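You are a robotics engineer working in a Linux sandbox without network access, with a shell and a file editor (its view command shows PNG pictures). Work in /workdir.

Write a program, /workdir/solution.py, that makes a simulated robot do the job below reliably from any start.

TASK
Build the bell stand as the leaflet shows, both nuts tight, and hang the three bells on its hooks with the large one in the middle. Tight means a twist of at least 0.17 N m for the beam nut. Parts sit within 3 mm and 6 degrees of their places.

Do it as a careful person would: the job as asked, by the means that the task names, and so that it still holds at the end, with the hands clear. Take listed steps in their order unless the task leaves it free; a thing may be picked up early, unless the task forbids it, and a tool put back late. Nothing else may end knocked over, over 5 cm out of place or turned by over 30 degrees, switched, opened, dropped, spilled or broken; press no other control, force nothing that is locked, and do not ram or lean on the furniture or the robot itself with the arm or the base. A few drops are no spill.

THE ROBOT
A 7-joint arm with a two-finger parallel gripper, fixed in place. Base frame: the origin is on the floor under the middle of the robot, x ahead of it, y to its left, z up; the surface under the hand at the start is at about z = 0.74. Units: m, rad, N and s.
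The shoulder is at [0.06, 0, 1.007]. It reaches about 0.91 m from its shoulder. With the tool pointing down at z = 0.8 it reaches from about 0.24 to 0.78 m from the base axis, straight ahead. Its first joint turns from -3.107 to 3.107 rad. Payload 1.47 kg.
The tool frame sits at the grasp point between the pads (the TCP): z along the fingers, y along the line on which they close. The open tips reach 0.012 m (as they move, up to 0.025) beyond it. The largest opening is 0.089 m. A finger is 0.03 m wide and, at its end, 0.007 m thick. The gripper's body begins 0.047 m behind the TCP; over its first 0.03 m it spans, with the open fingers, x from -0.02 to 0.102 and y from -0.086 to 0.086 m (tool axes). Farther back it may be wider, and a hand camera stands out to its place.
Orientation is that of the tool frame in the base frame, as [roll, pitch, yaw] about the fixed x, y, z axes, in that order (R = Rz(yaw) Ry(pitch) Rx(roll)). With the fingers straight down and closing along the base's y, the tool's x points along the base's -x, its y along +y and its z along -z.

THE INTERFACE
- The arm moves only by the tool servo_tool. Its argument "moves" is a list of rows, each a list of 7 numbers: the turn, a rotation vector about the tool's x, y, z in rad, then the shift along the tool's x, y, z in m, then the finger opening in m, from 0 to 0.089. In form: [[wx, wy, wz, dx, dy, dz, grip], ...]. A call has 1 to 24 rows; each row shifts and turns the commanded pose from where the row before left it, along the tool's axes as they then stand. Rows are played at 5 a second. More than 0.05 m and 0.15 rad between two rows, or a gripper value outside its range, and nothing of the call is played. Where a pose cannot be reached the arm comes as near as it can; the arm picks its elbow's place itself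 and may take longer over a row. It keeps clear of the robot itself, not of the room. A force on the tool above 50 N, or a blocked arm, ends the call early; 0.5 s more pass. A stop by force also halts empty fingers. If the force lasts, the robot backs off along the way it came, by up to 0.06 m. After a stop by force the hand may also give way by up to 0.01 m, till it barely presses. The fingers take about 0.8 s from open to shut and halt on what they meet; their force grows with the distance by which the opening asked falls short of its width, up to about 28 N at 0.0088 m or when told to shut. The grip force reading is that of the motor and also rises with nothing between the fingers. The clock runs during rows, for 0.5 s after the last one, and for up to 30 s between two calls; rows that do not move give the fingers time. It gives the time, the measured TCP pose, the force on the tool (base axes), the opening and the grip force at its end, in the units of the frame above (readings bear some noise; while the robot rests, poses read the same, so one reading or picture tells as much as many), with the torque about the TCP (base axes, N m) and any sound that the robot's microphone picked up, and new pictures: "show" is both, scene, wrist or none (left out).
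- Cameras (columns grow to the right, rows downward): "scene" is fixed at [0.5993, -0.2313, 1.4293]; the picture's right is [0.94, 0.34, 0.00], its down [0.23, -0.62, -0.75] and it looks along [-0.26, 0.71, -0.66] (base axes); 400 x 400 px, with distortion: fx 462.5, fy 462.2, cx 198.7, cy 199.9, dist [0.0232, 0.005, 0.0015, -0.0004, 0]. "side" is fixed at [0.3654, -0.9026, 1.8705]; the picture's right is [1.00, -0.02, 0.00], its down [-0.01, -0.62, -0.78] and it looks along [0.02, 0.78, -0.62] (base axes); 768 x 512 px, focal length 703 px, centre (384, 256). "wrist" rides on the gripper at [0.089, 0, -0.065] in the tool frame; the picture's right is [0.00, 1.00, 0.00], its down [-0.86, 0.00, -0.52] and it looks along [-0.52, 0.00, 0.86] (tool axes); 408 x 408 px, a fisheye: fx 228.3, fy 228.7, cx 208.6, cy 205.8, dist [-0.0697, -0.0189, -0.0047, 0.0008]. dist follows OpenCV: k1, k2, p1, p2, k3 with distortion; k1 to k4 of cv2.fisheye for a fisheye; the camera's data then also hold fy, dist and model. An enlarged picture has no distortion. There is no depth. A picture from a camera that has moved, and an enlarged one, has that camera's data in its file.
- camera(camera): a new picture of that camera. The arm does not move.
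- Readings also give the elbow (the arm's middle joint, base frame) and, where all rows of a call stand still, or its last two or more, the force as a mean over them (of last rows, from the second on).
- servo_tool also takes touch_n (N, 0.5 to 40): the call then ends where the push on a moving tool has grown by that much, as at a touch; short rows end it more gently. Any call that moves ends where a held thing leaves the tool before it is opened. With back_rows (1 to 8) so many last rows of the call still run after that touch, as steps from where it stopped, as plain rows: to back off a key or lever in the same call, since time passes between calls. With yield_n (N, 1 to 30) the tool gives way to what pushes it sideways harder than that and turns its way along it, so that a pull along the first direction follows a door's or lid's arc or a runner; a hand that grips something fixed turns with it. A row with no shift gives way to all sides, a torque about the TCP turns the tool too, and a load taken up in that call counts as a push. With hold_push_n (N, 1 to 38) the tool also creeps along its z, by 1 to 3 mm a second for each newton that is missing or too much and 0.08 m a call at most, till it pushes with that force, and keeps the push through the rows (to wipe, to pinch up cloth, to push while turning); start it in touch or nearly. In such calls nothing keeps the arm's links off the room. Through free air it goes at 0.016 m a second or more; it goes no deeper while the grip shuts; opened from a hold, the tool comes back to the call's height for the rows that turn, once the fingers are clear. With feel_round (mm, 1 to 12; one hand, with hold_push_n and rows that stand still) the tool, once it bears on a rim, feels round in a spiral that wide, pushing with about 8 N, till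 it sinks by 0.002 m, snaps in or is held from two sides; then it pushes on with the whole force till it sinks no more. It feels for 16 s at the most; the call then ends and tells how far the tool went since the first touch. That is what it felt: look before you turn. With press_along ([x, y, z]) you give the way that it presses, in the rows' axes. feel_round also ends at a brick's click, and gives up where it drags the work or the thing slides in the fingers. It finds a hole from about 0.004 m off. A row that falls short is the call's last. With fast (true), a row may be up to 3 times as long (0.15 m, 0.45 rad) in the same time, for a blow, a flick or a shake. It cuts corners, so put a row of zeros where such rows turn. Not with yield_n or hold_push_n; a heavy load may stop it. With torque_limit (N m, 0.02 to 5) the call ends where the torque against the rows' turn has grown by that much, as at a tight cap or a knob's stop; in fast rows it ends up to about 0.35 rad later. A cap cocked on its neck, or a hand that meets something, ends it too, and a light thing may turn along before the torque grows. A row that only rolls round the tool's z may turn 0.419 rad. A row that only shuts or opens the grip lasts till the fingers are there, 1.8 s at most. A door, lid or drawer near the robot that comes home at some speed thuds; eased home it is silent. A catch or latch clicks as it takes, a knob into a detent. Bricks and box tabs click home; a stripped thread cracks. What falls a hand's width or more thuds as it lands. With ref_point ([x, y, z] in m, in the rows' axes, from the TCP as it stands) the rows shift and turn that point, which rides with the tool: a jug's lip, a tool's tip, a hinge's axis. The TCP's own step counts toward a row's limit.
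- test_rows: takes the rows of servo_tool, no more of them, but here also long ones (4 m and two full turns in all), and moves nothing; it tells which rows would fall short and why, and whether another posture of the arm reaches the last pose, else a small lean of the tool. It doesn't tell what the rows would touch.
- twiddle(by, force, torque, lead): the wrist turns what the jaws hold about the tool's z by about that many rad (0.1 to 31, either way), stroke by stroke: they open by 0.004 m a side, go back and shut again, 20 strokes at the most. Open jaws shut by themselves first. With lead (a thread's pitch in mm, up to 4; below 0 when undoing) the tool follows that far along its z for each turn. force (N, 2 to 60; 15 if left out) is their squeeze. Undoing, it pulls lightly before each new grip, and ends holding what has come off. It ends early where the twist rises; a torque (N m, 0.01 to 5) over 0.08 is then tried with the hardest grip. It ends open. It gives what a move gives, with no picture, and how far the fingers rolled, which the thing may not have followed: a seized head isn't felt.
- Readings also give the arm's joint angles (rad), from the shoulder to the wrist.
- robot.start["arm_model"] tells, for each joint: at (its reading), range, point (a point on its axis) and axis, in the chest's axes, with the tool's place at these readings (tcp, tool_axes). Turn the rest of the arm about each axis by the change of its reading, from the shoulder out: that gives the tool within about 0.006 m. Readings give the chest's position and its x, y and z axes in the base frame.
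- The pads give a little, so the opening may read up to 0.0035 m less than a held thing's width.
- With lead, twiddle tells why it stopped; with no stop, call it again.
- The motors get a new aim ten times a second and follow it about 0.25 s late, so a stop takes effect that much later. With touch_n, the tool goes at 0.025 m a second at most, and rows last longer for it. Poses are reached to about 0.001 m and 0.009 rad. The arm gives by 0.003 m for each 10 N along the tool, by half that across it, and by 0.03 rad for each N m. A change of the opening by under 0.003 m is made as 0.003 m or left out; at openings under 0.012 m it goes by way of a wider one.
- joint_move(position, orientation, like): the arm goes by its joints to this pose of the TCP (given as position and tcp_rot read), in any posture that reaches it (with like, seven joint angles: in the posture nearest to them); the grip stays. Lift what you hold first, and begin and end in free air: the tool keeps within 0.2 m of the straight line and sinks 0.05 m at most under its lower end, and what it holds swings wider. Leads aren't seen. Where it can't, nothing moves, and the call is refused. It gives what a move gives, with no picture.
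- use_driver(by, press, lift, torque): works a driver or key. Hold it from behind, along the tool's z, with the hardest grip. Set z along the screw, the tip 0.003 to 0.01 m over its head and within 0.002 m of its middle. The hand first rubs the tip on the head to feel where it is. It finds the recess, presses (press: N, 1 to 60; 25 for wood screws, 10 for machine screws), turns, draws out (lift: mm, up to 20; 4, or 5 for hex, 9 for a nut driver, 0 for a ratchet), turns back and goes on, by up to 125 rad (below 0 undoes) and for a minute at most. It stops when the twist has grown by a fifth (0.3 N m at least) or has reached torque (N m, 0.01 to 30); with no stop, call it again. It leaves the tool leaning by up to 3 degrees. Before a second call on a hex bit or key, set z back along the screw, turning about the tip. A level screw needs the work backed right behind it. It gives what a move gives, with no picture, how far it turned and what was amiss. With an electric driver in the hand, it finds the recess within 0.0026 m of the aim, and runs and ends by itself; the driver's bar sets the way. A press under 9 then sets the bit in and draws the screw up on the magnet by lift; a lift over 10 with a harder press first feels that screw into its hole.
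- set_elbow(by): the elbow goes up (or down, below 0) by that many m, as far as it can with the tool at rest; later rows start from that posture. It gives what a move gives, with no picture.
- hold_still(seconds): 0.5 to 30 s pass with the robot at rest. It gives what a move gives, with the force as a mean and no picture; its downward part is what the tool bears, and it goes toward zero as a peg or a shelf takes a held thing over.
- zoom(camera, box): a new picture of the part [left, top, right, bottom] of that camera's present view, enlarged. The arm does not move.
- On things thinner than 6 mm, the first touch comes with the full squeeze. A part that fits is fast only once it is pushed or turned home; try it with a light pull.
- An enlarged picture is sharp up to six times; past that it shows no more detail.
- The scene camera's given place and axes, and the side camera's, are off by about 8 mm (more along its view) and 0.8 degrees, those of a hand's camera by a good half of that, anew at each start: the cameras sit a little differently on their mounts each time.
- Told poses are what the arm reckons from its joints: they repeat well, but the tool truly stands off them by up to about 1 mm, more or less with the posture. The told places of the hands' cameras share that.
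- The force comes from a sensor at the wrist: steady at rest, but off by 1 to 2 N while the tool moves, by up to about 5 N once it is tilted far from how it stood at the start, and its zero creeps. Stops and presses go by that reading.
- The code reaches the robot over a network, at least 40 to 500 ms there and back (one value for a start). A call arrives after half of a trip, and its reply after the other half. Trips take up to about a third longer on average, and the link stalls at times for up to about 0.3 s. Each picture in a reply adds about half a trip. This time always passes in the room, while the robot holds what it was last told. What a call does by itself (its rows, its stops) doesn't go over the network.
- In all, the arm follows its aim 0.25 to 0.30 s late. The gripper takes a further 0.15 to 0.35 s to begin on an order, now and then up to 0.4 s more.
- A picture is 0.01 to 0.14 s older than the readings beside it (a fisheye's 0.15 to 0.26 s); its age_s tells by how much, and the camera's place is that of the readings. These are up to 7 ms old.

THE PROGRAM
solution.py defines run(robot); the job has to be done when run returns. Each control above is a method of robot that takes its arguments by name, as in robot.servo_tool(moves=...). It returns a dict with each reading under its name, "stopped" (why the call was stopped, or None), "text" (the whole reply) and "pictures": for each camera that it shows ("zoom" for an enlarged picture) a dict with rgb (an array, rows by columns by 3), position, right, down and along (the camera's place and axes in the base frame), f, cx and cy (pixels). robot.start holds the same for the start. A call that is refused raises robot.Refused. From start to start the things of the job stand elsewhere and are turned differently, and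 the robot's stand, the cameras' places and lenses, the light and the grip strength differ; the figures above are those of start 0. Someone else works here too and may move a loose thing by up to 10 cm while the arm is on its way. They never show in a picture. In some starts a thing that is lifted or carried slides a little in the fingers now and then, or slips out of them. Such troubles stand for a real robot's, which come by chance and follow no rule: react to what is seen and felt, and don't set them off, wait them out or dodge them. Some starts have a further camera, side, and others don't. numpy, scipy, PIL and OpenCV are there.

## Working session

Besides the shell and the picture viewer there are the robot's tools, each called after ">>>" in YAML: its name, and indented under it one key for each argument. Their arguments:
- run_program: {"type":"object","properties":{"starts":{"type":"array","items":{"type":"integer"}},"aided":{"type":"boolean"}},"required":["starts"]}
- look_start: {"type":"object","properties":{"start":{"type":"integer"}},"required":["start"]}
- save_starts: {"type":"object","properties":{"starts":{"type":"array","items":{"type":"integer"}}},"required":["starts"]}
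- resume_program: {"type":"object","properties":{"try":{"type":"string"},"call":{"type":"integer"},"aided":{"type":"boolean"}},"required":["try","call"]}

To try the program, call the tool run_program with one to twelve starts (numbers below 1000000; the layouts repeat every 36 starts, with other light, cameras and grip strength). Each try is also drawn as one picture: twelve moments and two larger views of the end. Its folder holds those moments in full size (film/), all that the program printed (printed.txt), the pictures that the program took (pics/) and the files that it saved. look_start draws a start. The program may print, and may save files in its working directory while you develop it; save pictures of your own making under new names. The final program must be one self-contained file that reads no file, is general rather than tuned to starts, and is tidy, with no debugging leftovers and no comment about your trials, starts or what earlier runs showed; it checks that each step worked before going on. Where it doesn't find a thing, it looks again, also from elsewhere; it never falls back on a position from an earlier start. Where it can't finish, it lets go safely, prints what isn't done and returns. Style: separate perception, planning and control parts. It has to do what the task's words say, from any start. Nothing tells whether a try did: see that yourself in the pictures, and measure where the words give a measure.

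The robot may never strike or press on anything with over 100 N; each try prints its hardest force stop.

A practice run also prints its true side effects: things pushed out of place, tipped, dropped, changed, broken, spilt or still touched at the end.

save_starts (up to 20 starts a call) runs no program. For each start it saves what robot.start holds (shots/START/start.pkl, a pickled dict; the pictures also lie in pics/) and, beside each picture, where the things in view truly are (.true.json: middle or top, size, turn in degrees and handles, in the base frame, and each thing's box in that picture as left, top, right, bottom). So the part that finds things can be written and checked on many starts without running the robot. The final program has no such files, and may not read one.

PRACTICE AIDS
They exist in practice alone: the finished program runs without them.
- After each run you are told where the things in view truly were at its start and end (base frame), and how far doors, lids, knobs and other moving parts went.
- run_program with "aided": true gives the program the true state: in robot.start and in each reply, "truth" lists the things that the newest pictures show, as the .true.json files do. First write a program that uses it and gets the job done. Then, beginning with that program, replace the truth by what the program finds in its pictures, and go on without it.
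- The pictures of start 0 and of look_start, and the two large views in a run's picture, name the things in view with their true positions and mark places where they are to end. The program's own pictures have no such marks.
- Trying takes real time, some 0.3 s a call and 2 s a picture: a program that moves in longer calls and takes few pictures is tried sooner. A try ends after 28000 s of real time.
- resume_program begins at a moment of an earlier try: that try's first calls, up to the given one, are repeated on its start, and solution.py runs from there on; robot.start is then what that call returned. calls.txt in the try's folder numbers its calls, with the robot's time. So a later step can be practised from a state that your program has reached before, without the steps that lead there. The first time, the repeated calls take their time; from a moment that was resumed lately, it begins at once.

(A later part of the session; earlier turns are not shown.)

```bash
cd /workdir; sed -n 400,770p src/30_perception.py
```

```text
            covered, visible = (cv2.matchTemplate(image, mask, cv2.TM_CCORR) for image in (brass, ground))
            overlap = covered / (area + 2 * (visible - covered) + 0.3 * (mask.sum() - visible))
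            _, score, _, corner = cv2.minMaxLoc(overlap)
            moved = view.hit(pixel + (np.array(corner) - pad - low) / scale, middle[2])
            scored.append((score, shift(moved - middle) @ pose))
        chosen = []
        for score, pose in sorted(scored, key=lambda entry: -entry[0]):
            if len(chosen) < each and all(np.linalg.norm(turn_between(pose, other)) > 28 * DEG
                                          for _, _, other in chosen):
                chosen.append((score, kind, pose))
        guesses += chosen
    return sorted(guesses, key=lambda guess: -guess[0])


def identify(scenery, point, kinds, height_error=0.7 * MM):
    """The part that best explains the brass round a point, or None."""
    guesses = guess_poses(scenery, point, kinds)
    best, best_merit = None, 0.0
    for overlap, kind, pose in guesses[:8]:
        if overlap < 0.55 * guesses[0][0]:
            break
        shape = SHAPES[kind]
        prior = resting_prior(shape, pose, height=height_error)
        pose, matches = fit_pose([scenery], shape, prior, 4 * MM + 2 * height_error)
        if kind in BELLS and support(matches)[0] > 0.55:
            pose, matches = fit_ring([scenery], shape, resting_prior(shape, pose))
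        agreement, count = support(matches)
        visible, brassy = brass_share(scenery, shape, pose)
        merit = agreement ** 2 * overlap
        if agreement > 0.74 and count > 25 and visible > 0.55 and brassy > 0.85 and merit > best_merit:
            best, best_merit = Part(kind, pose), merit
    return best


def edge_evidence(scenery, reach):
    """For each pixel and each of eight directions, from 0 to 1, whether a new edge is that near.

    Two more layers tell where there may be brass, and where there may be bare table. Where
    something else shows, all are in between.
    """
    view, scene = scenery.view, scenery.scene
    shade = cv2.GaussianBlur(np.log(view.image[..., :3] + 15), (0, 0), 1.0)
    shade = np.dstack([shade.mean(2), *(1.5 * (shade[..., k] - shade[..., 2]) for k in (0, 1))])
    dx, dy = (cv2.Sobel(shade, cv2.CV_32F, k, 1 - k) for k in (1, 0))
    edges = cv2.Canny((1e3 * dx).astype(np.int16), (1e3 * dy).astype(np.int16), 120, 240, L2gradient=True)
    directions = np.arctan2(2 * (dx * dy).sum(2), (dx * dx - dy * dy).sum(2))
    known = np.zeros_like(edges)
    for part in scenery.parts:
        for pixel in outline(view, part.shape, part.pose)[1]:
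            cv2.circle(known, np.round(pixel).astype(int).tolist(), 2, 1, -1)
    layers = []
    for direction in np.arange(8) * np.pi / 4:
        fitting = (edges > 0) & (known == 0) & (np.cos(directions - direction) > np.cos(45 * DEG))
        layers.append(np.exp(-(cv2.distanceTransform(np.uint8(~fitting), cv2.DIST_L2, 3) / reach) ** 2))
    brass = view.image[..., 3]
    layers += [cv2.dilate(brass, np.ones((3, 3))), np.where(scenery.open_ground, 1 - brass, 0.8)]
    evidence = np.dstack(layers)
    others = Scenery(view, scene, [part for part in scenery.parts if part.kind != "base"])
    evidence[~others.open_ground] = [0.45] * 8 + [0.7] * 2
    evidence[[0, -1]] = evidence[:, [0, -1]] = [0.35] * 8 + [0.5] * 2
    return evidence


def sweep(sceneries, shape, spots, count=14):
    """The resting poses at some spots whose outlines have the most edges in all the views."""
    middle, found = np.median(spots, axis=0), []
    offsets = (spots - middle).astype(np.float32)
    maps = [edge_evidence(s, 3 * MM * s.view.focal / s.view.project(middle)[1]) for s in sceneries]
    for rest in shape.rests + shape.leans:
        pose, scores = shift(middle) @ rest, np.zeros(len(spots))
        for scenery, evidence in zip(sceneries, maps):
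            view = scenery.view
            points, _, normals, inner = outline(view, shape, pose)
            pick = np.flatnonzero(~inner)[::max((~inner).sum() // 24, 1)]
            layers = np.round(np.arctan2(normals[pick, 1], normals[pick, 0]) * 8 / np.pi).astype(int) % 8
            layers = np.concatenate([layers, np.repeat([8, 9], len(pick[::2]))])
            rim = apply(inverse(view.pose) @ pose, points[pick])
            across = np.pad(normals[pick[::2]], ((0, 0), (0, 1))) * MM
            local = np.vstack([rim, rim[::2] - 2 * across, rim[::2] + 4 * across]).astype(np.float32)
            local = local + (offsets @ view.pose[:3, :3]).astype(np.float32)[:, None]
            scale = view.focal / np.maximum(local[..., 2], 5 * MM)
            u, v = (np.clip(scale * local[..., k] + view.centre[k] + 0.5, 0, view.size[k] - 1).astype(int)
                    for k in (0, 1))
            scores += evidence[v, u, layers].sum(1) / max(len(layers), 1)
        for _ in range(3):
            best = scores.argmax()
            found.append((scores[best], shift(offsets[best]) @ pose))
            scores[np.linalg.norm(spots - spots[best], axis=1) < 0.015] = 0
    chosen = []
    for _, pose in sorted(found, key=lambda entry: -entry[0]):
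        alike = [other for other in chosen if np.linalg.norm(apply(pose - other, shape.centre)) < 0.02]
        if len(chosen) < count and len(alike) < count // 2 and not any(
                np.linalg.norm(turn_between(pose, other)) < 20 * DEG for other in alike):
            chosen.append(pose)
    return chosen


def free_fit(sceneries, part, poses):
    """The best fit of a part that may lie any way, starting from each of some poses.

    Returns the share of its outline that has edges, each view being allowed a little play, and its pose.
    """
    shape, best, scene = part.shape, (0.0, None), sceneries[0].scene
    others = cKDTree(np.vstack([other.points for other in sceneries[0].parts] + [-Z]))
    for pose in poses:
        for search in (8 * MM, 3 * MM):
            prior = Prior(pose, np.repeat([8 * MM, 0.25], 3), np.eye(3), apply(pose, shape.centre))
            pose, matches = fit_pose(sceneries, shape, prior, search)
        if part.kind in BELLS and support(matches)[0] > 0.55:
            pose, matches = fit_ring(sceneries, shape, prior._replace(pose=pose))
        points = apply(pose, shape.points)
        depth = np.maximum(scene.table - points[:, 2], -sceneries[0].leaflet.distance(points)).max()
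        agreement, count = support(matches)
        if (agreement > 0.7 * best[0] and count > 40 and depth < 5 * MM
                and (others.query(points)[0] < 2 * MM).mean() < 0.25):
            play = prior._replace(pose=pose, sigmas=np.repeat([0.3 * MM, 1e-3], 3))
            agreement = support([fit_pose([scenery], shape, play, 0)[1][0] for scenery in sceneries])[0]
            best = max(best, (agreement, pose), key=lambda entry: entry[0])
    return best


def calibrate(camera, sightings, table):
    """Fit the camera's mount, the table's height and the parts' poses to all sightings.

    A sighting is (part, edge match). Returns the table's height; the rest is set in place.
    """
    parts = list(dict.fromkeys(part for part, _ in sightings))
    priors = [resting_prior(part.shape, shift((table - part.bottom) * Z) @ part.pose, 0.03, 0.3 * MM)
              for part in parts]
    sigmas = np.concatenate([[8 * MM] * 3, [0.015] * 3, [2 * MM]] + [p.sigmas for p in priors])

    def settle(scaled):
        values = scaled * sigmas
        camera.error = values[:6]
        for part, prior, change in zip(parts, priors, values[7:].reshape(-1, 6)):
            part.pose = shift(values[6] * Z) @ displaced(prior, change)
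        return table + values[6]

    def misses(scaled):
        settle(scaled)
        rows = [scaled]
        for part, match in sightings:
            pixels, depth = match.view.project(apply(part.pose, match.points))
            miss = ((pixels - match.pixels) * match.normals).sum(1) * depth / match.view.focal
            weights = match.weights / (1 + match.offsets ** 2)
            rows.append(miss / (0.15 * MM) * np.sqrt(6 * weights / max(weights.sum(), 20)))
        return np.concatenate(rows)

    return settle(least_squares(misses, np.zeros(len(sigmas)), method="lm").x)


def whiteness(views, points, leaflet=None):
    """How much lighter than the table some points look, from 0 to 1; 0.5 where they don't show."""
    total, seen = np.zeros((2, len(points)))
    for view in views:
        eye, (pixels, depth) = view.pose[:3, 3], view.project(points)
        weight = view.sample(view.free, pixels, False) * (depth > 0.1)
        weight = weight / np.maximum(np.linalg.norm(points - eye, axis=1), 0.1) ** 6
        if leaflet is not None:
            weight *= ~leaflet.hides(eye, points)
        total += weight * np.clip(view.sample(view.light, pixels) - 1.4, 0, 1)
        seen += weight
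    return np.where(seen > 0, total / np.maximum(seen, 1e-6), 0.5).astype(np.float32)


def find_leaflet(views, table):
    """The leaflet's pose, from its bright front edge on the dark table, or None."""
    cell, half = 4 * MM, 275
    axis = (np.arange(2 * half + 1) - half) * cell
    ground = np.dstack([*np.meshgrid(axis, axis), np.full((len(axis),) * 2, table)])
    white = whiteness(views, ground.reshape(-1, 3)).reshape(ground.shape[:2])
    width = int(round(LEAFLET_WIDTH / cell))
    end = width // 2
    best = (0.35, None)
    for bearing in np.arange(-180, 180, 1.0):
        turning = cv2.getRotationMatrix2D((half, half), bearing, 1)
        turned = cv2.warpAffine(white, turning, white.shape, borderValue=0.5)[:, half:]
        strip, spot = cv2.blur(turned, (3, width - 4)), cv2.blur(turned, (3, 5))
        behind, corner = np.roll(strip, -2, 1), np.roll(spot, -3, 1)
        edges = [behind - np.roll(strip, 2, 1)]
        edges += [np.roll(corner, side * (end - 3), 0) - np.roll(corner, side * (end + 3), 0)
                  for side in (-1, 1)]
        _, score, _, (x, y) = cv2.minMaxLoc(0.6 * np.minimum.reduce(edges) + 0.4 * edges[0])
        if score > best[0]:
            best = (score, spin(bearing * DEG * Z) @ shift([x * cell, (y - half) * cell, table]))
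    return best[1]


def find_wall(views, leaflet):
    """A pose on the table's back edge, x into the wall; at the leaflet's back if none shows."""
    depths, beside = np.arange(-8, 60) * 3 * MM + LEAFLET_DEPTH, np.arange(-0.6, 0.6, 0.01)
    grid = np.array(list(itertools.product(depths, beside[np.abs(beside) > 0.23], [0])))
    best = (0.1, leaflet @ shift(LEAFLET_DEPTH * X))
    for turn in np.arange(-4, 4.1, 0.5) * DEG:
        pose = leaflet @ spin(turn * Z)
        white = whiteness(views, apply(pose, grid), leaflet_solid(leaflet, 15 * MM))
        profile = white.reshape(len(depths), -1).mean(1)
        rise = profile[4:] - profile[:-4]
        if rise.max() > best[0]:
            best = (rise.max(), pose @ shift(depths[rise.argmax() + 2] * X))
    return best[1]


class Eyes:
    """Takes pictures with the hand camera and keeps the scene in step with them."""

    def __init__(self, robot, hand, scene):
        self.robot, self.hand, self.scene = robot, hand, scene
        self.camera = HandCamera(robot.start)

    def view(self, points=None, margin=0.0):
        """A new picture: the whole, or a close-up round some points (None if they are outside)."""
        self.hand.settle()
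        if points is None:
            picture = self.robot.camera(camera="wrist")["pictures"]["wrist"]
        else:
            around = margin * np.vstack([np.eye(3), -np.eye(3)])
            box = self.camera.zoom_box(self.hand.pose, (points[:, None] + around).reshape(-1, 3))
            if box is None:
                return None
            picture = self.robot.zoom(camera="wrist", box=box)["pictures"]["zoom"]
        view = View(picture, self.camera, self.hand.width)
        if self.scene.held:
            self.scene.held.pose = view.tool @ self.scene.grip
        return view

    def size_up(self, views):
        """Find the leaflet, the wall and, roughly, the base. Returns whether all were found."""
        scene = self.scene
        self.camera.tint = np.median([view.tint for view in views])
        scene.leaflet = find_leaflet(views, scene.table)
        if scene.leaflet is None:
            return False
        scene.wall = find_wall(views, scene.leaflet)
        patches = [(scenery, point, radius) for scenery in (Scenery(view, scene) for view in views)
                   for point, radius in brass_patches(scenery) if radius > 0.07]
        for scenery, point, _ in sorted(patches, key=lambda patch: patch[0].view.project(patch[1])[1]):
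            base = identify(scenery, point, ["base"], 6 * MM)
            if base:
                scene.parts = [base]
                return True
        return False

    def calibrate(self, views):
        """Fit the camera's mount to views of the base from different sides."""
        scene, base = self.scene, self.scene.first("base")
        for search, height in ((20 * MM, 8 * MM), (6 * MM, 2 * MM), (2 * MM, 0.5 * MM)):
            prior = resting_prior(base.shape, base.pose, height=height)
            fits = [fit_pose([Scenery(view, scene, [])], base.shape, prior, search)[1] for view in views]
            sightings = [(base, matches[0]) for matches in fits if support(matches)[0] > 0.7]
            if len(sightings) < 4:
                return False
            scene.table = calibrate(self.camera, sightings, scene.table)
        return True

    def scan(self):
        """Drop the loose parts that have left their places, and add those that have turned up.

        Returns the places of brass that could not be made out.
        """
        scene, view = self.scene, self.view()
        confirmed, tried, unexplained = [], [], []
        for part in scene.loose():
            visible, brassy = brass_share(Scenery(view, scene, scene.besides(part)), part.shape, part.pose)
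            if visible > 0.4 and view.project(part.centre)[1] < 0.55:
                if brassy < 0.75 and not (part.examined and brassy > 0.4):
                    scene.lose(part)
                else:
                    confirmed.append(part)
        while len(tried) < 12:
            patches = [(point, radius) for point, radius in brass_patches(Scenery(view, scene))
                       if all(np.linalg.norm(point - other) > 0.015 for other in tried)]
            kinds = set(scene.missing()) | {part.kind for part in scene.loose() if part not in confirmed}
            if not patches or not kinds:
                break
            point, radius = patches[0]
            tried.append(point)
            if not scene.missing() and np.linalg.norm(point - view.tool[:3, 3]) > 0.35:
                continue
            close = self.view(point[None], 1.3 * radius + 0.015)
            part = close and identify(Scenery(close, scene), point, sorted(kinds))
            if part and self.admit(part, confirmed):
                confirmed.append(part)
            else:
                unexplained.append(point)
        return unexplained

    def admit(self, part, confirmed):
        """Add a part to the scene, in place of one of its kind that may have been moved."""
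        scene = self.scene
        if part.kind not in scene.missing():
            doubtful = [other for other in scene.loose() if other.kind == part.kind and other not in confirmed]
            gone = min(doubtful, key=lambda other: np.linalg.norm(other.centre - part.centre))
            if np.linalg.norm(gone.centre - part.centre) > 0.16:
                return False
            scene.parts.remove(gone)
        scene.parts.append(part)
        return True

    def examine(self, views, part, place, radius):
        """Fit a part to views from several sides, however it lies round a place.

        Returns the share of its outline that has edges there.
        """
        scene = self.scene
        sceneries = [Scenery(view, scene, scene.besides(part)) for view in views if view]
        if len(sceneries) < 2:
            return 0.0
        poses = sweep(sceneries, part.shape, scene.landing_spots(part.kind, place, radius))
        poses += [scene.seat_pose(seat) @ spin(turn * Z) for seat in scene.open_seats()
                  for turn in (0, np.pi) if seat.kind == part.kind]
        agreement, pose = free_fit(sceneries, part, poses + [part.pose])
        if pose is not None:
            part.pose, part.examined = pose, True
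            part.pose = scene.settled(part)
        return agreement

    def fit(self, part, priors_in, search, needed=0.65, margin=0.05):
        """The part's pose in a new close-up, or None if it does not show where it is expected.

        priors_in gives the likely poses for a view. Small changes are tried first, and a larger
        one has to fit better by a margin.
        """
        view = self.view(part.points[::10], search + (12 if part is self.scene.held else 4) * MM)
        if view is None:
            return None
        scenery, best = Scenery(view, self.scene, self.scene.besides(part)), None
        priors = priors_in(view)
        for prior, reach in [(priors[0], 1.5 * MM), (priors[0], 5 * MM)] + [(p, search) for p in priors]:
            pose, matches = fit_pose([scenery], part.shape, prior, reach)
            agreement, count = support(matches)
            if agreement > needed and count > 20 and brass_share(scenery, part.shape, pose)[1] > 0.8:
                best, needed = pose, agreement + margin
            if needed > 0.88 + margin:
                break
        return best

    def locate(self, part, search=6 * MM, needed=0.65):
        """Measure where a part rests. Returns whether it was found."""
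        prior = resting_prior(part.shape, self.scene.settled(part))
        pose = self.fit(part, lambda view: [prior], search, needed)
        if pose is not None and part.kind == "base":
            self.scene.move_base(pose)
        if pose is not None:
            part.pose = pose
            part.pose = shift(max(self.scene.table - part.bottom, 0) * Z) @ pose
        return pose is not None

    def check_stand(self):
        """Measure where the stand is. Returns whether it was found."""
        return self.locate(self.scene.whole_stand())

    def check_seat(self, part):
        """Measure a part on the stand. Returns whether it sits as it should."""
        seat = self.scene.seat_pose(part.seat)
        pose = self.fit(part, lambda view: seated_priors(part, seat), 4 * MM)
        if pose is None or not self.scene.is_seated(pose, part.seat):
            return False
        part.pose = seat if part.kind == "pillar" else pose
        return True

    def check_grip(self):
        """Measure how the held part lies in the hand. Returns whether it could be made out."""
        scene, part = self.scene, self.scene.held
        self.hand.settle()
        part.pose = self.hand.pose @ scene.grip
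        pose = self.fit(part, lambda view: held_priors(part.pose, view.tool), 7 * MM, margin=0.1)
        if pose is not None:
            part.pose, scene.grip = pose, scene.grip @ inverse(part.pose) @ pose
        return pose is not None
```

```bash
cd /workdir; cat src/50_control.py; sed -n 1,250p src/60_job.py
```

```text
# ======================================================================================
# Control
# ======================================================================================

class Hand:
    """Moves the tool and the fingers, and keeps their latest readings."""

    def __init__(self, robot):
        self.robot, self.reading = robot, robot.start
        self.aim, self.opening = self.pose, OPEN  # what the arm and the fingers were last told
        self.settled = True

    @property
    def pose(self):
        return frame(Rotation.from_euler("xyz", self.reading["tcp_rot"]).as_matrix(),
                     self.reading["position"])

    @property
    def joints(self):
        return np.array(self.reading["joint angles"])

    @property
    def width(self):
        return self.reading["gripper_width"]

    @property
    def empty(self):
        return self.opening > 0 or self.width < 1.5 * MM

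    def call(self, control, **arguments):
        """Run one of the robot's controls. Returns whether it went to its end."""
        try:
            self.reading = getattr(self.robot, control)(**arguments)
        except self.robot.Refused as refusal:
            raise NoWay(f"{control} was refused: {refusal}") from None
        self.settled = control == "hold_still"
        if self.reading["stopped"]:
            self.aim = self.pose
        return not self.reading["stopped"]

    def settle(self):
        if not self.settled:
            self.call("hold_still", seconds=0.5)

    def line(self, stops, pace=0.02, **guard):
        """Go straight from stop to stop, by pace a row. Returns whether nothing ended that early."""
        poses = list(straight_way([self.aim, *stops], pace, min(6 * pace, 0.14)))
        steps = [inverse(a) @ b for a, b in zip(poses, poses[1:])]
        rows = [[*Rotation.from_matrix(step[:3, :3]).as_rotvec().tolist(), *step[:3, 3].tolist(),
                 self.opening] for step in steps]
        for first in range(0, len(rows), 24):
            self.aim = poses[min(first + 24, len(rows))]
            if not self.call("servo_tool", moves=rows[first:first + 24], **guard):
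                return False
        return True

    def go(self, stops, pace=0.02):
        """Go straight from stop to stop through free air."""
        if not self.line(stops, pace):
            raise Trouble(f"the arm stopped: {self.reading['stopped']}")

    def feel(self, stops, force=4.0):
        """Go slowly through some stops. Returns whether that was done with no touch."""
        return self.line(stops, 5 * MM, touch_n=force)

    def feel_round(self, reach):
        """Press what is held down lightly, and circle till its hole has found the rod."""
        self.call("servo_tool", moves=[[0, 0, 0, 0, 0, 0, self.opening]] * 3, hold_push_n=8.0,
                  feel_round=reach / MM, press_along=(-self.pose[2, :3]).tolist())
        self.aim = self.pose

    def trim(self, tool, points):
        """Take out what the arm misses a pose by sideways, as it shows at some points of the tool."""
        for _ in range(2):
            self.settle()
            misses = apply(tool, points) - apply(self.pose, points)
            if np.linalg.norm(misses[:, :2], axis=1).max() < 0.6 * MM:
                break
            self.go([blend(self.aim, tool @ inverse(self.pose) @ self.aim, 0.7)])

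    def swing(self, tool, joints):
        """Go by the joints to a pose, in the given posture."""
        orientation = Rotation.from_matrix(tool[:3, :3]).as_euler("xyz")
        if not self.call("joint_move", position=tool[:3, 3].tolist(),
                         orientation=orientation.tolist(), like=joints.tolist()):
            raise Trouble(f"the arm stopped: {self.reading['stopped']}")
        self.aim = tool

    def fingers(self, opening):
        if opening != self.opening:
            self.opening = float(opening)
            self.call("servo_tool", moves=[[0, 0, 0, 0, 0, 0, self.opening]] * 3)

    def screw(self, angle, torque, pitch=0.0):
        """Turn what is between the fingers, stroke by stroke, up to an angle or a torque.

        Returns whether the torque was reached.
        """
        lead = {"lead": pitch / MM} if pitch else {}
        while angle > 0.2:
            free = self.call("twiddle", by=float(min(angle, 30)), torque=torque, **lead)
            self.aim, self.opening = self.pose, self.width
            if not free and ("twist" in self.reading["stopped"] or "too hard" in self.reading["stopped"]):
                return True
            if not free:
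                raise Trouble(f"the turning stopped: {self.reading['stopped']}")
            angle -= max(self.reading["fingers rolled"], 1.0)
        return False
# ======================================================================================
# The job
# ======================================================================================

MOST_STEPS, MOST_SETBACKS = 200, 15  # in all, and since a part last went into its seat
MOST_TRIES, MOST_DOUBTS = 2, 3
SNUG, TIGHT, FULL_TWIST = 0.08, 0.18, 0.35  # N m


class Job:
    """Goes through the leaflet's steps, and checks each before it begins the next."""

    def __init__(self, robot):
        self.scene, self.hand, self.arm = Scene(), Hand(robot), Arm(robot.start)
        self.eyes, self.planner = Eyes(robot, self.hand, self.scene), Planner(self.scene, self.arm)
        self.move = None  # what is being done with the part in the hand
        self.tries = 0  # how often it has been offered to its seat
        self.doubts = 0  # how often a part could not be made out in the hand, since the last was seated
        self.way_out = []  # poses that lead from a tight place back to free air

    # ---- getting about

    def travel(self, tool, opening=OPEN):
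        """Go to a pose in free air on a clear path; an empty hand arrives so far open."""
        hand, planner = self.hand, self.planner
        if not self.scene.held:
            hand.fingers(min(opening, hand.opening))
            self.follow(planner.path(hand.joints, tool, round(max(hand.width, opening), 3)), tool)
            hand.fingers(opening)
        elif stops := planner.low_way(hand.aim, tool, round(hand.width, 3)):
            hand.go(stops)
        else:
            self.follow(planner.path(hand.joints, tool, round(hand.width, 3)), tool)

    def follow(self, postures, tool):
        """Go through some postures by the joints; where that is refused, the same way by the tool."""
        for pose, joints in zip([*self.arm.forward(np.array(postures))[0][:-1], tool], postures):
            try:
                self.hand.swing(pose, joints)
            except NoWay:
                self.hand.go([*self.arm.forward(np.linspace(self.hand.joints, joints, 12))[0][1:-1], pose])

    def lookouts(self, bearings):
        """Go from pose to pose high over the table, for a wide view on each bearing."""
        for bearing in np.array(bearings) * DEG:
            tool = hand_pose(self.arm.shoulder + 0.47 * heading(bearing) + 0.075 * Z, bearing, 28 * DEG)
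            with contextlib.suppress(NoWay):
                if self.scene.leaflet is None:
                    self.follow(in_steps([self.hand.joints, self.arm.solve([tool])[0][0]]), tool)
                else:
                    self.travel(tool)
                yield

    def looks_at(self, point, count, distance=0.3):
        """Go to poses from which the camera sees a point, each from another side."""
        options, chosen = self.planner.viewpoints(point, distance, self.hand.joints), []
        while options and len(chosen) < count:
            novelty = [min((np.linalg.norm(turn_between(tool, other) * (2, 2, 1)) for other in chosen),
                           default=0) for tool in options]
            tool = options.pop(np.argmax(novelty))
            with contextlib.suppress(NoWay):
                self.travel(tool)
                chosen.append(tool)
                yield

    # ---- finding the things

    def survey(self):
        """Find the leaflet and the base, calibrate the camera on the base, and find the parts."""
        hand, eyes, scene = self.hand, self.eyes, self.scene
        if scene.leaflet is None:
            hand.go([shift(max(scene.table + 0.35 - hand.pose[2, 3], 0) * Z) @ hand.pose], 0.04)
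        views = []
        for bearings in ([85, 55, 25, -5], [-30, 10, 40, 70, 100]):
            views += [eyes.view() for _ in self.lookouts(bearings)]
            if eyes.size_up(views):
                break
        else:
            raise NotFound("the leaflet or the base was not found")
        base = scene.first("base")
        closer = [eyes.view(base.points[::10], 0.02) for _ in self.looks_at(base.centre - 0.03 * Z, 6, 0.33)]
        if not eyes.calibrate(closer):
            raise Trouble("the camera could not be calibrated")
        scene.leaflet = find_leaflet(views, scene.table)
        scene.wall = find_wall(views, scene.leaflet)
        self.search()
        scene.mark_ground()

    def search(self):
        """Look for missing parts: where they were last seen, over the whole table, at odd places."""
        scene, odd_places = self.scene, []
        while scene.last_seen:
            self.hunt(*scene.last_seen.popitem())
        for _ in self.lookouts([-5, 25, 55, 85, 100, 70, 40, 10, -30] if scene.missing() else []):
            odd_places += self.eyes.scan()
            if not scene.missing():
                return
        places = [apply(scene.first("base").pose, [x, 0, 0.05]) for x in (-0.08, 0.08)]
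        for place in odd_places:
            if all(np.linalg.norm((place - other)[:2]) > 0.1 for other in places):
                places.insert(-2, place)
        for place, kind in itertools.product(places[-6:], scene.missing()):
            self.hunt(kind, place)

    def hunt(self, kind, place):
        """Look round a place for a missing part, which may lean on another or be in a seat."""
        scene, part = self.scene, Part(kind, shift(place))
        if kind in scene.missing() and self.examine(part, place):
            part.seat = next((seat for seat in scene.open_seats()
                              if seat.kind == kind and scene.is_seated(part.pose, seat)), None)
            scene.parts.append(part)

    def examine(self, part, place):
        """Measure a part from several sides, first widely round a place. Returns whether it is there."""
        below = np.array([*place[:2], self.scene.table])
        region = [place] + [below + 0.11 * heading(bearing * DEG) for bearing in range(0, 360, 45)]
        views = [self.eyes.view(np.array(region), part.shape.radius / 2)
                 for _ in self.looks_at((place + 3 * below) / 4, 4, 0.28 + part.shape.radius / 2)]
        if self.eyes.examine(views, part, place, 0.13) < 0.55:
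            return False
        views = [self.eyes.view(part.centre[None], part.shape.radius + 0.015)
                 for _ in self.looks_at(part.centre, 4, 0.2 + part.shape.radius)]
        return self.eyes.examine(views, part, part.centre, 0.02) > 0.64

    def find_stand(self):
        """Look for the stand round where it was."""
        stand = self.scene.whole_stand()
        if not self.examine(stand, stand.centre):
            raise NotFound("the stand was not found")
        reversed_ends = stand.pose[:3, 0] @ self.scene.first("base").pose[:3, 0] < 0
        self.scene.move_base(stand.pose @ spin(np.pi * reversed_ends * Z))

    def find_again(self, part, search):
        """Measure where a part rests that the hand has just left, or look round for it."""
        if not self.eyes.locate(part, search):
            self.scene.lose(part)
            self.eyes.scan()

    # ---- taking a part

    def fetch(self):
        """Take up the next part, or move it to where it can be taken."""
        scene, planner = self.scene, self.planner
        seats = scene.open_seats()
        parts = [part for part in scene.loose() if part.kind in {seat.kind for seat in seats}]
        if not parts:
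            missing = scene.missing()
            self.search()
            if scene.missing() == missing and seats[0].kind not in {part.kind for part in scene.loose()}:
                raise NotFound(f"no {seats[0].kind} was found")
            return
        plan = planner.next_move(parts, seats, self.hand.joints)
        if plan is None:
            return planner.shunned.clear() if planner.shunned else self.nudge(parts)
        part, self.move = plan
        grasp = self.move.grasp
        if (self.come_to(part, part.pose @ inverse(grasp.grip), grasp.opening)
                and planner.pick_room(part, grasp, Room(scene, self.arm, part)) > -1 * MM):
            self.pick(part, grasp)
            if self.move.seat is None:  # so that no detour is made again and again
                planner.shun_attempt()
            if grasp.drag:
                self.slide(part)

    def come_to(self, part, tool, opening):
        """Bring the hand before a pose at a part. Returns whether the part is still as it was."""
        scene, before, known = self.scene, part.pose, len(self.scene.parts)
        self.planner.attempt = tool
        self.travel(tool @ BACK_OFF, opening)
        self.eyes.scan()
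        if part in scene.parts:
            plain = self.eyes.locate(part, needed=0.8) and (part.lies_plainly or not scene.by_plate(part))
            if not plain and not part.examined:
                scene.lose(part)
        return (part in scene.parts and len(scene.parts) >= known
                and near(before, part.pose, 12 * MM, 15 * DEG))

    def nudge(self, parts):
        """Push or roll a part out that lies too close to something for the fingers to get round it."""
        hand, scene = self.hand, self.scene
        part, nudge = next(((part, nudge) for part in parts if (nudge := self.planner.nudge(part))),
                           (parts[0], None))
        if nudge is None:
            scene.lose(part)
            raise NotFound(f"no way was found to move the {part.kind}")
        before = part.centre
        if not self.come_to(part, nudge.tool, 0.0):
            return
        start = shift(part.centre - before) @ nudge.tool
        part.pose = shift(nudge.way / 2) @ part.pose
        scene.lose(part)
        if nudge.pressing:
            self.reach_in(shift(3 * MM * Z) @ start)
            hand.feel([shift(-3 * MM * Z) @ start], 2.0)
            hand.line([shift(nudge.way) @ hand.aim], 3 * MM, hold_push_n=4.0)
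            hand.aim, self.way_out = hand.pose, [hand.pose @ BACK_OFF]
        else:
            self.reach_in(start)
            hand.line([shift(nudge.way) @ start], 3 * MM, touch_n=6.0)
            self.way_out = [start, start @ BACK_OFF]
        self.back_out()

    def reach_in(self, tool):
        """Bring the open fingers gently round something."""
        self.way_out = [tool @ BACK_OFF]
        self.hand.go([tool @ blend(np.eye(4), BACK_OFF, 0.65)])
        if not self.hand.feel([tool]):
            raise Trouble("the fingers met something on their way in")

    def pick(self, part, grasp):
        hand, scene = self.hand, self.scene
        part.examined = False
        self.reach_in(part.pose @ inverse(grasp.grip))
        hand.fingers(0.0)
        if hand.empty or not (grasp.drag or -6 * MM < hand.width - grasp.width < 3 * MM):
            raise Trouble(f"the fingers missed the {part.kind}")
        self.move = self.move._replace(grasp=grasp._replace(width=hand.width))
        scene.held, scene.grip, self.tries = part, grasp.grip, 0
        self.way_out = [LIFT @ hand.aim]

    def let_go(self, opening):
        """Open the fingers and back the hand off."""
        hand, scene = self.hand, self.scene
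        if scene.held:
            scene.held.pose, scene.held = hand.pose @ scene.grip, None
        hand.fingers(opening)
        self.way_out = [hand.aim @ BACK_OFF]
        self.back_out()

    def back_out(self):
        """Leave a tight place, unless something has a firm hold on the hand."""
        stops, self.way_out = self.way_out, []
        if stops and not self.hand.feel(stops, 12.0) and "force" in self.hand.reading["stopped"]:
            self.way_out = stops[-1:]
            raise Trouble("the hand was held back")

    def slide(self, part):
        *level, down = self.planner.way_to_goal(part, self.move)
        if self.hand.feel(level, 10.0):
            self.hand.feel([down], 3.0)
        self.let_go(self.move.grasp.opening)
        self.find_again(part, 15 * MM)

    # ---- placing a part

    def deliver(self, seats):
        """Bring the part in the hand to its seat, or to the table for a better grasp."""
        part = self.scene.held
        self.back_out()
        self.carry(part, [seat for seat in seats if seat.kind == part.kind])
```

```bash
cd /workdir; sed -n 250,490p src/60_job.py; cat src/90_dev.py
```

```text
        self.carry(part, [seat for seat in seats if seat.kind == part.kind])
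        if self.move.seat is None:
            return self.put_down(part)
        self.tries += 1
        (self.hang if part.kind in BELLS else self.lower_on_rods)(part)
        self.let_go(self.move.grasp.opening)
        part.seat, self.doubts = self.move.seat, 0
        part.pose = shift(THREAD * (part.kind == "nut") * Z) @ self.move.goal
        self.confirm(part)

    def check_grip(self):
        """Measure how the part lies in the hand. If it has slid, its goal has to be chosen anew.

        One that cannot be made out has probably sagged, and goes to the table to be taken afresh.
        """
        hand, scene, grasp = self.hand, self.scene, self.move.grasp
        made_out = self.eyes.check_grip()
        if hand.empty:
            raise Trouble(f"the {scene.held.kind} has left the hand")
        if not made_out and self.move.seat and self.doubts < MOST_DOUBTS:
            self.tries, self.doubts = MOST_TRIES, self.doubts + 1
            scene.held.pose = shift(-0.01 * Z) @ scene.held.pose
            scene.grip = inverse(hand.pose) @ scene.held.pose
        steady = near(grasp.grip, scene.grip, 6 * MM, 4 * DEG) and abs(hand.width - grasp.width) < 1.5 * MM
        self.move = self.move._replace(grasp=grasp._replace(grip=scene.grip, width=hand.width),
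                                       goal=self.move.goal if steady else None)

    def goal_holds(self, part):
        return (self.move.goal is not None
                and self.planner.place_room(part, self.move, Room(self.scene, self.arm)) > -1 * MM)

    def carry(self, part, seats):
        """Bring the part before its goal, and measure both from there."""
        eyes, planner, base = self.eyes, self.planner, self.scene.first("base")
        self.check_grip()
        for _ in range(5):
            if not self.goal_holds(part):
                self.move = planner.onward(self.move.grasp, seats, self.tries < MOST_TRIES)
            before, stops = base.pose, planner.way_to_goal(part, self.move)
            planner.attempt = stops[-1]
            self.travel(stops[0])
            eyes.scan()
            if self.move.seat and eyes.check_stand():
                self.move = self.move._replace(goal=base.pose @ inverse(before) @ self.move.goal)
            elif self.move.seat:
                self.move = self.move._replace(goal=None)
                self.find_stand()
            self.check_grip()
            if self.goal_holds(part) and near(stops[0], planner.way_to_goal(part, self.move)[0], 0.01, 0.14):
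                return
        raise Trouble(f"the {part.kind} did not get to its place")

    def put_down(self, part):
        tool = self.move.goal @ inverse(self.scene.grip)
        self.way_out = [LIFT @ tool]
        self.hand.go([shift(0.015 * Z) @ tool])
        self.hand.feel([shift(-0.7 * MM * Z) @ tool], 3.0)
        self.let_go(self.move.grasp.opening)
        part.pose = self.planner.at_rest(part.pose)
        self.find_again(part, 10 * MM)

    def short_of_goal(self):
        """How far the held part is above its goal."""
        self.hand.settle()
        if self.hand.empty:
            raise Trouble(f"the {self.scene.held.kind} has left the hand")
        miss = (self.hand.pose @ self.scene.grip - self.move.goal)[:3, 3]
        if np.hypot(*miss[:2]) > 8 * MM or miss[2] < -4.5 * MM:
            raise Trouble(f"the {self.scene.held.kind} has gone past its seat")
        return miss[2]

    def lower_on_rods(self, part):
        """Lower a pillar or the beam over the rods till it bears, or start a nut on its thread."""
        hand, hover = self.hand, self.planner.way_to_goal(part, self.move)[0]
        holes = [(x, 0, 0) for x in (-ROD_OFFSET, ROD_OFFSET)] if part.kind == "beam" else [(0, 0, 0)]
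        entry = shift(-18 * MM * Z) @ hover
        hand.go([hover, entry], 5 * MM)
        hand.trim(entry, apply(self.scene.grip, holes))
        self.way_out = [hover]
        at_tip = ROD_TOP - SEAT_HEIGHT[part.kind] - 4 * MM
        for attempt in range(5):
            if attempt:
                hand.feel_round((5 if self.short_of_goal() > at_tip else 2.5) * MM)
            hand.feel([shift(-(self.short_of_goal() + 6.5 * MM) * Z) @ hand.aim], 5.0)
            short = self.short_of_goal()
            if part.kind == "nut" and short < THREAD + 4.5 * MM and self.start_thread():
                return
            if part.kind != "nut" and short < (4 if attempt else 2) * MM:
                return
        raise Trouble(f"the {part.kind} did not go onto its rod")

    def start_thread(self):
        """Turn the nut onto the rod's tip. Returns whether it then stands a light pull."""
        hand = self.hand
        turn = np.clip(2.6 - hand.joints[6], 0, 1.5)
        start = hand.aim
        hand.go([start @ spin(turn * Z) @ shift(turn / (2 * np.pi) * PITCH * Z)])
        caught = not hand.line([shift(3 * MM * Z) @ hand.aim], 0.5 * MM, touch_n=3.0)
        if not caught:
            hand.go([shift(3 * MM * Z) @ start])
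            hand.feel([shift(-2 * MM * Z) @ start])
        return caught

    def hang(self, part):
        """Pass a bell's ring over its hook and lower it into the hook's dip."""
        hand, stops = self.hand, self.planner.way_to_goal(part, self.move)
        hand.go([stops[0], blend(stops[0], stops[1], 0.5)])
        for k in range(1, len(stops)):
            self.way_out = stops[:k][::-1]
            if not hand.feel([stops[k]], 3.0) and not near(hand.pose, stops[-1], 3.5 * MM, 5 * DEG):
                raise Trouble(f"the {part.kind} met something on its way to the hook")
        if not hand.reading["stopped"]:
            hand.line([shift(-6.5 * MM * Z) @ hand.aim], 1 * MM, touch_n=3.0)
        self.short_of_goal()

    def tighten(self, nut):
        """Run a started nut down to the beam and twist it as hard as the fingers can."""
        hand, scene = self.hand, self.scene
        tool = self.planner.nut_grasp(nut, hand.joints)
        self.travel(tool @ BACK_OFF, NUT_OPENING)
        self.confirm(nut)
        seat_height = scene.seat_pose(nut.seat)[2, 3]
        gap = np.clip(nut.pose[2, 3] - seat_height, 0, THREAD)
        tool = shift([*nut.pose[:2, 3], seat_height + gap + 2 * MM] - (tool @ NUT_GRIP)[:3, 3]) @ tool
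        self.travel(tool @ BACK_OFF, NUT_OPENING)
        self.reach_in(tool)
        firm = False
        if hand.screw(2 * np.pi * (gap + 2.5 * MM) / PITCH, SNUG, PITCH):
            for _ in range(3):
                hand.screw(7.0, FULL_TWIST)
                if firm := hand.screw(0.8, TIGHT):
                    break
        nut.pose = shift((hand.pose[2, 3] - tool[2, 3]) * Z) @ nut.pose
        self.let_go(NUT_OPENING)
        self.confirm(nut)
        nut.tight = firm and nut.pose[2, 3] - seat_height < THREAD / 2
        if not nut.tight:
            raise Trouble(f"the {nut.seat.name} is not tight yet")

    # ---- checking

    def confirm(self, part):
        """Make sure that a part is in its seat, by looks from other sides if need be."""
        for _ in itertools.chain([None], self.looks_at(part.centre, 4, 0.22)):
            if self.eyes.check_seat(part):
                return
        self.find_stand()
        if not self.eyes.check_seat(part):
            self.scene.lose(part)
            raise Trouble(f"the {part.seat.name} is not in its place")

    def inspect(self):
        """Look the finished stand over."""
        beam = self.scene.first("beam")
        for _ in self.looks_at(apply(beam.pose, [0, -0.03, -0.03]), 1):
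            self.eyes.check_stand()
        for seat in itertools.chain(*STEPS[2:]):
            self.confirm(self.scene.in_seat(seat))

    # ---- the whole

    def step(self):
        """Do the next thing that is due. Returns whether the job is done."""
        scene = self.scene
        seats = scene.open_seats()
        if scene.ground is None:
            self.survey()
        elif scene.held:
            self.deliver(seats)
        elif scene.last_seen:
            self.search()
        elif scene.slack_nuts():
            self.tighten(scene.slack_nuts()[0])
        elif seats:
            self.fetch()
        else:
            self.inspect()
            return True
        return False

    def recover(self):
        """After a setback, get the hand back to free air, with its part if that comes along."""
        hand, scene = self.hand, self.scene
        hand.settle()
        if not (scene.held and hand.empty):
            self.planner.shun_attempt()
        if scene.held:
            self.move = self.move._replace(goal=None)
            with contextlib.suppress(Trouble):
                if not hand.empty:
                    return self.back_out()
            hand.settle()
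            scene.held.pose = hand.pose @ scene.grip
            scene.lose(scene.held)
            scene.held, self.way_out = None, [hand.pose @ BACK_OFF]
        if not hand.empty:
            hand.fingers(min(hand.width + 14 * MM, OPEN))
        with contextlib.suppress(Trouble):
            self.back_out()
        self.way_out = []

    def withdraw(self):
        """Put down what is still held, and leave the table with the hand open and high."""
        self.recover()
        if self.scene.held:
            self.deliver([])
        next(self.lookouts([np.clip(self.hand.joints[0] / DEG, -30, 90), 30]), None)
        return True

    def persist(self, action, patience):
        """Repeat an action till it tells that it is done, or till setbacks wear the patience out."""
        left, shaken, least_undone = patience, False, len(self.scene.undone())
        for _ in range(MOST_STEPS):
            try:
                if shaken:
                    self.recover()
                shaken = False
                if action():
                    return
            except Exception as trouble:
                print(f"Setback: {trouble}.")
                left, shaken = left - (5 if isinstance(trouble, NotFound) else 1), True
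                if left <= 0:
                    return
            if len(self.scene.undone()) < least_undone:
                left, least_undone = patience, len(self.scene.undone())

    def run(self):
        self.persist(self.step, MOST_SETBACKS)
        self.persist(self.withdraw, 3)
        left = self.scene.undone()
        print("Not done: " + ", ".join(left) + "." if left else "The stand is built and the bells hang.")


def run(robot):
    Job(robot).run()


# ---------------------------------------------------------------- development only
import os, pickle, time, traceback, glob
np.set_printoptions(suppress=True, linewidth=200, precision=4)
class DEV: fits=[]; calls=0; truth={}; job=None; n=0; log=None; clock=0; pics=0
def dlog(*a):
    DEV.log.write(f'[{DEV.calls} {DEV.clock:.0f}s] '+' '.join(str(x) for x in a)+'\n'); DEV.log.flush()
class Spy:
    def __init__(s, robot): s.r=robot; s.start=robot.start; s.Refused=robot.Refused
    def __getattr__(s, name):
        def f(**k):
            DEV.calls+=1
            try: r=getattr(s.r,name)(**k)
            except s.r.Refused as e: dlog('REFUSED',name,e); raise
            for t in r.get('truth') or []: DEV.truth.setdefault(t['name'],[]); 
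            if r.get('truth'): DEV.last=r['truth']
            if 'position' in r:
                DEV.clock=r['clock']
                extra=[l for l in r['text'].split('\n') if l.split(':')[0] not in ('clock','position','tcp_rot','contact_force','torque','gripper_width','grasp_force','joint angles','elbow','chest position','chest axes','mean force',"joints allow a turn about the tool's z of",'truth')]
                if name!='hold_still' or extra or DEV.job.scene.held:
                    dlog(' ',name,len(k.get('moves',[])) or '',{a:b for a,b in k.items() if a not in ('moves','position','orientation','like')} or '',r['position'],'F',r.get('mean force',r['contact_force']),'T',r['torque'],'w',r['gripper_width'],r['grasp_force'],'q',np.round(r['joint angles'],2).tolist() if name=='joint_move' or abs(r['joint angles'][2])>.3 else '',' | '.join(extra)[:400])
            else: DEV.pics+=1; DEV.pic=list(r['pictures'].values())[0] if r.get('pictures') else None
            return r
        return f
NAMES={'bell stand base':'base','hook beam':'beam','brass pillar':'pillar','beam nut':'nut'}
def versus(kind,pose):
    c=apply(pose,SHAPES[kind].centre-(kind=='base')*.006*Z); ts=[t for t in getattr(DEV,'last',[]) if NAMES.get(t['name'],t['name'])==kind]
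    me=f"{c.round(4).tolist()} yaw {np.degrees(azimuth(pose[:3,0] if pose[2,2]>.7 else pose[:3,2])):.1f} tilt {np.degrees(np.arccos(min(1,pose[2,2]))):.1f}"
    if not ts: return me
    t=min(ts,key=lambda t:np.linalg.norm(t['centre']-c)); return me+f" ERR {((c-t['centre'])*1e3).round(1).tolist()} true yaw {t['yaw']} tilt {t['tilt']}"
def dsave(tag,view,parts,matches=()):
    im=view.image[...,2::-1].clip(0,255).astype(np.uint8).copy()
    for p in parts:
        for u in outline(view,p.shape,p.pose)[1]: im[min(int(u[1]+.5),im.shape[0]-1),min(int(u[0]+.5),im.shape[1]-1)]=(255,160,0) if matches else (0,255,0)
    for m in matches:
        for u,o,w in zip(m.pixels-m.offsets[:,None]*m.normals,m.offsets/np.maximum(m.tolerance,1e-6),m.weights):
            im[int(u[1]+.5),int(u[0]+.5)]=(0,255,0) if abs(o)<1 and w>.08 else (0,0,255)
    cv2.putText(im,f'{DEV.calls} {tag}',(3,14),0,.5,(0,255,255)); cv2.imwrite(f'dbg/{DEV.calls:04d}_{tag.replace(" ","")}.jpg',im,[1,93])
def state(job):
    sc=job.scene
    return dict(parts=[(p.kind,p.pose,tuple(p.seat) if p.seat else None) for p in sc.parts],tight=[p.tight for p in sc.parts],move=job.move and (tuple(job.move.grasp),job.move.goal,job.move.seat and tuple(job.move.seat)),way_out=job.way_out,last_seen=dict(sc.last_seen),examined=[p.examined for p in sc.parts],held=sc.parts.index(sc.held) if sc.held in sc.parts else None,grip=sc.grip,table=sc.table,leaflet=sc.leaflet,wall=sc.wall,ground=None if sc.ground is None else sc.ground.__dict__,error=job.eyes.camera.error.copy(),tint=job.eyes.camera.tint,aim=job.hand.aim,opening=job.hand.opening,calls=DEV.calls,position=job.hand.reading['position'],clock=DEV.clock,joints=job.hand.joints,width=job.hand.width)
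def restore(scene,camera,s):
    scene.parts=[Part(k,p) for k,p,_ in s['parts']]
    for p,x in zip(scene.parts,s['parts']): p.seat=Seat(*x[2]) if x[2] else None
    for p,t in zip(scene.parts,s.get('tight',[])): p.tight=t
    for p,t in zip(scene.parts,s.get('examined',[])): p.examined=t
    scene.held=None if s['held'] is None else scene.parts[s['held']]
    scene.grip,scene.table,scene.leaflet,scene.wall=s['grip'],s['table'],s['leaflet'],s['wall']
    if s['ground']: scene.ground=Solid.__new__(Solid); scene.ground.__dict__.update(s['ground'])
    camera.error,camera.tint=s['error'],s['tint']
def patch(owner,name):
    def deco(f):
        g=globals()[name] if owner is None else getattr(owner,name)
        h=lambda *a,**k:f(g,*a,**k)
        if owner is None: globals()[name]=h
        else: setattr(owner,name,h)
    return deco
def install():
    @patch(Eyes,'view')
    def _(g,self,*a,**k):
        v=g(self,*a,**k); DEV.view=v
        if v is not None: pickle.dump((DEV.pic,v.opening,state(DEV.job),getattr(DEV,'last',None)),open(f'dbg/{DEV.calls:04d}.pkl','wb'))
        return v
    @patch(None,'fit_pose')
    def _(g,sc,shape,prior,search):
        DEV.fit=g(sc,shape,prior,search); DEV.fits.append(DEV.fit); return DEV.fit
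    @patch(None,'identify')
    def _(g,sc,point,kinds,*a):
        p=g(sc,point,kinds,*a); dsave('id '+(p.kind if p else 'none'),sc.view,[p] if p else [])
        dlog('identify',point.round(3),p and (p.kind,versus(p.kind,p.pose),np.round(support([match_edges(sc,p.shape,p.pose,3)]),2))); return p
    @patch(Eyes,'fit')
    def _(g,self,part,*a,**k):
        was=part.pose; DEV.fits=[]; r=g(self,part,*a,**k)
        if DEV.view is not None:
            pose,m=next((f for f in DEV.fits if f[0] is r),DEV.fits[0]); dsave('fit '+part.kind+(' BAD' if r is None else ''),DEV.view,[Part(part.kind,pose,part.shape)],m)
            if part is self.scene.held: was=DEV.view.tool@self.scene.grip; d=DEV.view.tool[:3,:3].T
            else: d=np.eye(3)
            dlog('fit',part.kind,'held' if part is self.scene.held else '','BAD' if r is None else '',np.round(support(m),2),[round(float(support(f[1])[0]),2) for f in DEV.fits] if len(DEV.fits)>1 else '','moved',(d@(pose[:3,3]-was[:3,3])*1e3).round(1),np.degrees(d@turn_between(was,pose)).round(1),versus(part.kind,pose))
        return r
    @patch(Eyes,'scan')
    def _(g,self,*a,**k):
        was=list(self.scene.parts); views=[]; ov=self.view
        self.view=lambda *a,**k:(views.append(ov(*a,**k)),views[-1])[1]
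        t=time.process_time(); r=g(self,*a,**k); del self.view
        dsave('scan',views[0],self.scene.parts); dlog('scan gone',[(p.kind,p.centre.round(3)) for p in was if p not in self.scene.parts],'missing',self.scene.missing(),f'{time.process_time()-t:.1f}s'); return r
    @patch(Eyes,'calibrate')
    def _(g,self,views):
        r=g(self,views); b=self.scene.first('base')
        for k,v in enumerate(views): dsave(f'cal{k}',v,[b],[match_edges(Scenery(v,self.scene,[]),b.shape,b.pose,3)])
        dlog('calibrated',r,(self.camera.error*1e3).round(1),self.scene.table,versus('base',b.pose),[np.round(support([match_edges(Scenery(v,self.scene,[]),b.shape,b.pose,3)])[0],2).item() for v in views]); return r
    @patch(Planner,'next_move')
    def _(g,self,*a):
        t=time.process_time(); r=g(self,*a)
        if r is None: dlog('PLAN none',f'{time.process_time()-t:.1f}s'); return r
        part,m=r; lean=lambda t:round(np.degrees(np.arctan2(t[2,0],-t[2,2])))
        dlog('PLAN',part.kind,part.centre.round(3),'drag' if m.grasp.drag else '',round(m.grasp.width*1e3),'lean',lean(part.pose@inverse(m.grasp.grip)),'->',m.seat.name if m.seat else m.goal[:3,3].round(3),'lean',lean(m.goal@inverse(m.grasp.grip)),f'cost {m.cost:.1f} {time.process_time()-t:.1f}s'); return part,m
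    @patch(Job,'step')
    def _(g,self):
        seats=self.scene.open_seats(); pickle.dump(state(self),open(f'dbg/state_{DEV.calls:04d}.pkl','wb')); dlog('STEP','held' if self.scene.held else '',[s.name for s in seats])
        if STOP and seats and seats[0].kind==STOP: raise SystemExit
        return g(self)
    @patch(Planner,'onward')
    def _(g,self,*a):
        t=time.process_time(); m=g(self,*a); dlog('ONWARD',m.seat.name if m.seat else m.goal[:3,3].round(3),f'cost {m.cost:.1f} {time.process_time()-t:.1f}s'); return m
    @patch(Planner,'low_way')
    def _(g,self,a,*k):
        t=time.process_time(); r=g(self,a,*k); sc=self.scene
        dlog('LOW',r and [round((Part(sc.held.kind,x@sc.grip).points[:,2].min()-sc.table)*100) for x in r],f'{time.process_time()-t:.1f}s'); return r
    @patch(Eyes,'examine')
    def _(g,self,views,part,place,radius):
        t=time.process_time(); r=g(self,views,part,place,radius); b=self.scene.first('base').pose
        for k,v in enumerate(views[:2]):
            if v: dsave(f'ex{k} {part.kind}',v,[part] if r else [])
        dlog('EXAMINE',part.kind,radius,len(views),round(r,2),r and versus(part.kind,part.pose),'rel',(apply(inverse(b),part.centre)*1e3).round(),f'{time.process_time()-t:.1f}s')
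        if radius<.1 or r<.55: print(f'[{DEV.calls}] ex',part.kind,round(r,2),(apply(inverse(b),part.centre)*1e3).round().astype(int).tolist(),round(part.tip/DEG))
        return r
    @patch(Planner,'nudge')
    def _(g,self,part):
        t=time.process_time(); r=g(self,part); dlog('NUDGE',r and (r.tool[:3,3].round(3),r.way.round(3),r.pressing),f'{time.process_time()-t:.1f}s'); print('nudge',r and ((r.way*1e3).round().tolist(),r.pressing)); return r
    @patch(Job,'persist')
    def _(g,self,action,most):
        def act():
            try: return action()
            except Trouble: raise
            except Exception: dlog('BUG',traceback.format_exc()); print(traceback.format_exc()[-500:]); raise SystemExit
        return g(self,act,most)
    @patch(Job,'short_of_goal')
    def _(g,self):
        r=g(self); dlog('short',round(r*1e3,1)); return r
    @patch(Trouble,'__init__')
    def _(g,self,*a): dlog('raise',*a); g(self,*a)
import builtins
def print(*a): builtins.print(*((f'[{DEV.calls}]',a[0][9:70].replace('the arm stopped: ','')) if a[0].startswith('Setback') else a))
def run(robot):
    global MOST_SETBACKS; MOST_SETBACKS=8
    os.makedirs('dbg',exist_ok=True); DEV.log=open('log.txt','w'); install(); spy=Spy(robot)
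    if RESUME:
        now=robot.start; spy.start=pickle.load(open(f'/workdir/runs/{RESUME[0]}/dbg/start.pkl','rb')); DEV.calls=RESUME[1]
    pickle.dump(spy.start,open('dbg/start.pkl','wb')); job=DEV.job=Job(spy)
    if RESUME:
        s=pickle.load(open(f'/workdir/runs/{RESUME[0]}/dbg/state_{RESUME[1]:04d}.pkl','rb')); restore(job.scene,job.eyes.camera,s)
        job.hand.reading=robot.hold_still(seconds=0.5); DEV.calls+=1; job.hand.aim,job.hand.opening=s['aim'],s['opening']; job.way_out=s.get('way_out',[]); job.scene.last_seen=s['last_seen'] if isinstance(s['last_seen'],dict) else {}
        if m:=s.get('move'): job.move=Move(Grasp(*m[0]),m[1],m[2] and Seat(*m[2]),0)
    try: (EXPERIMENT or Job.run)(job)
    except SystemExit: pass
    except Exception: print(traceback.format_exc()[-700:])
    pickle.dump(state(job),open(f'dbg/state_{DEV.calls:04d}.pkl','wb')); dlog('END',f'cpu {time.process_time():.0f}s pics {DEV.pics}')
```

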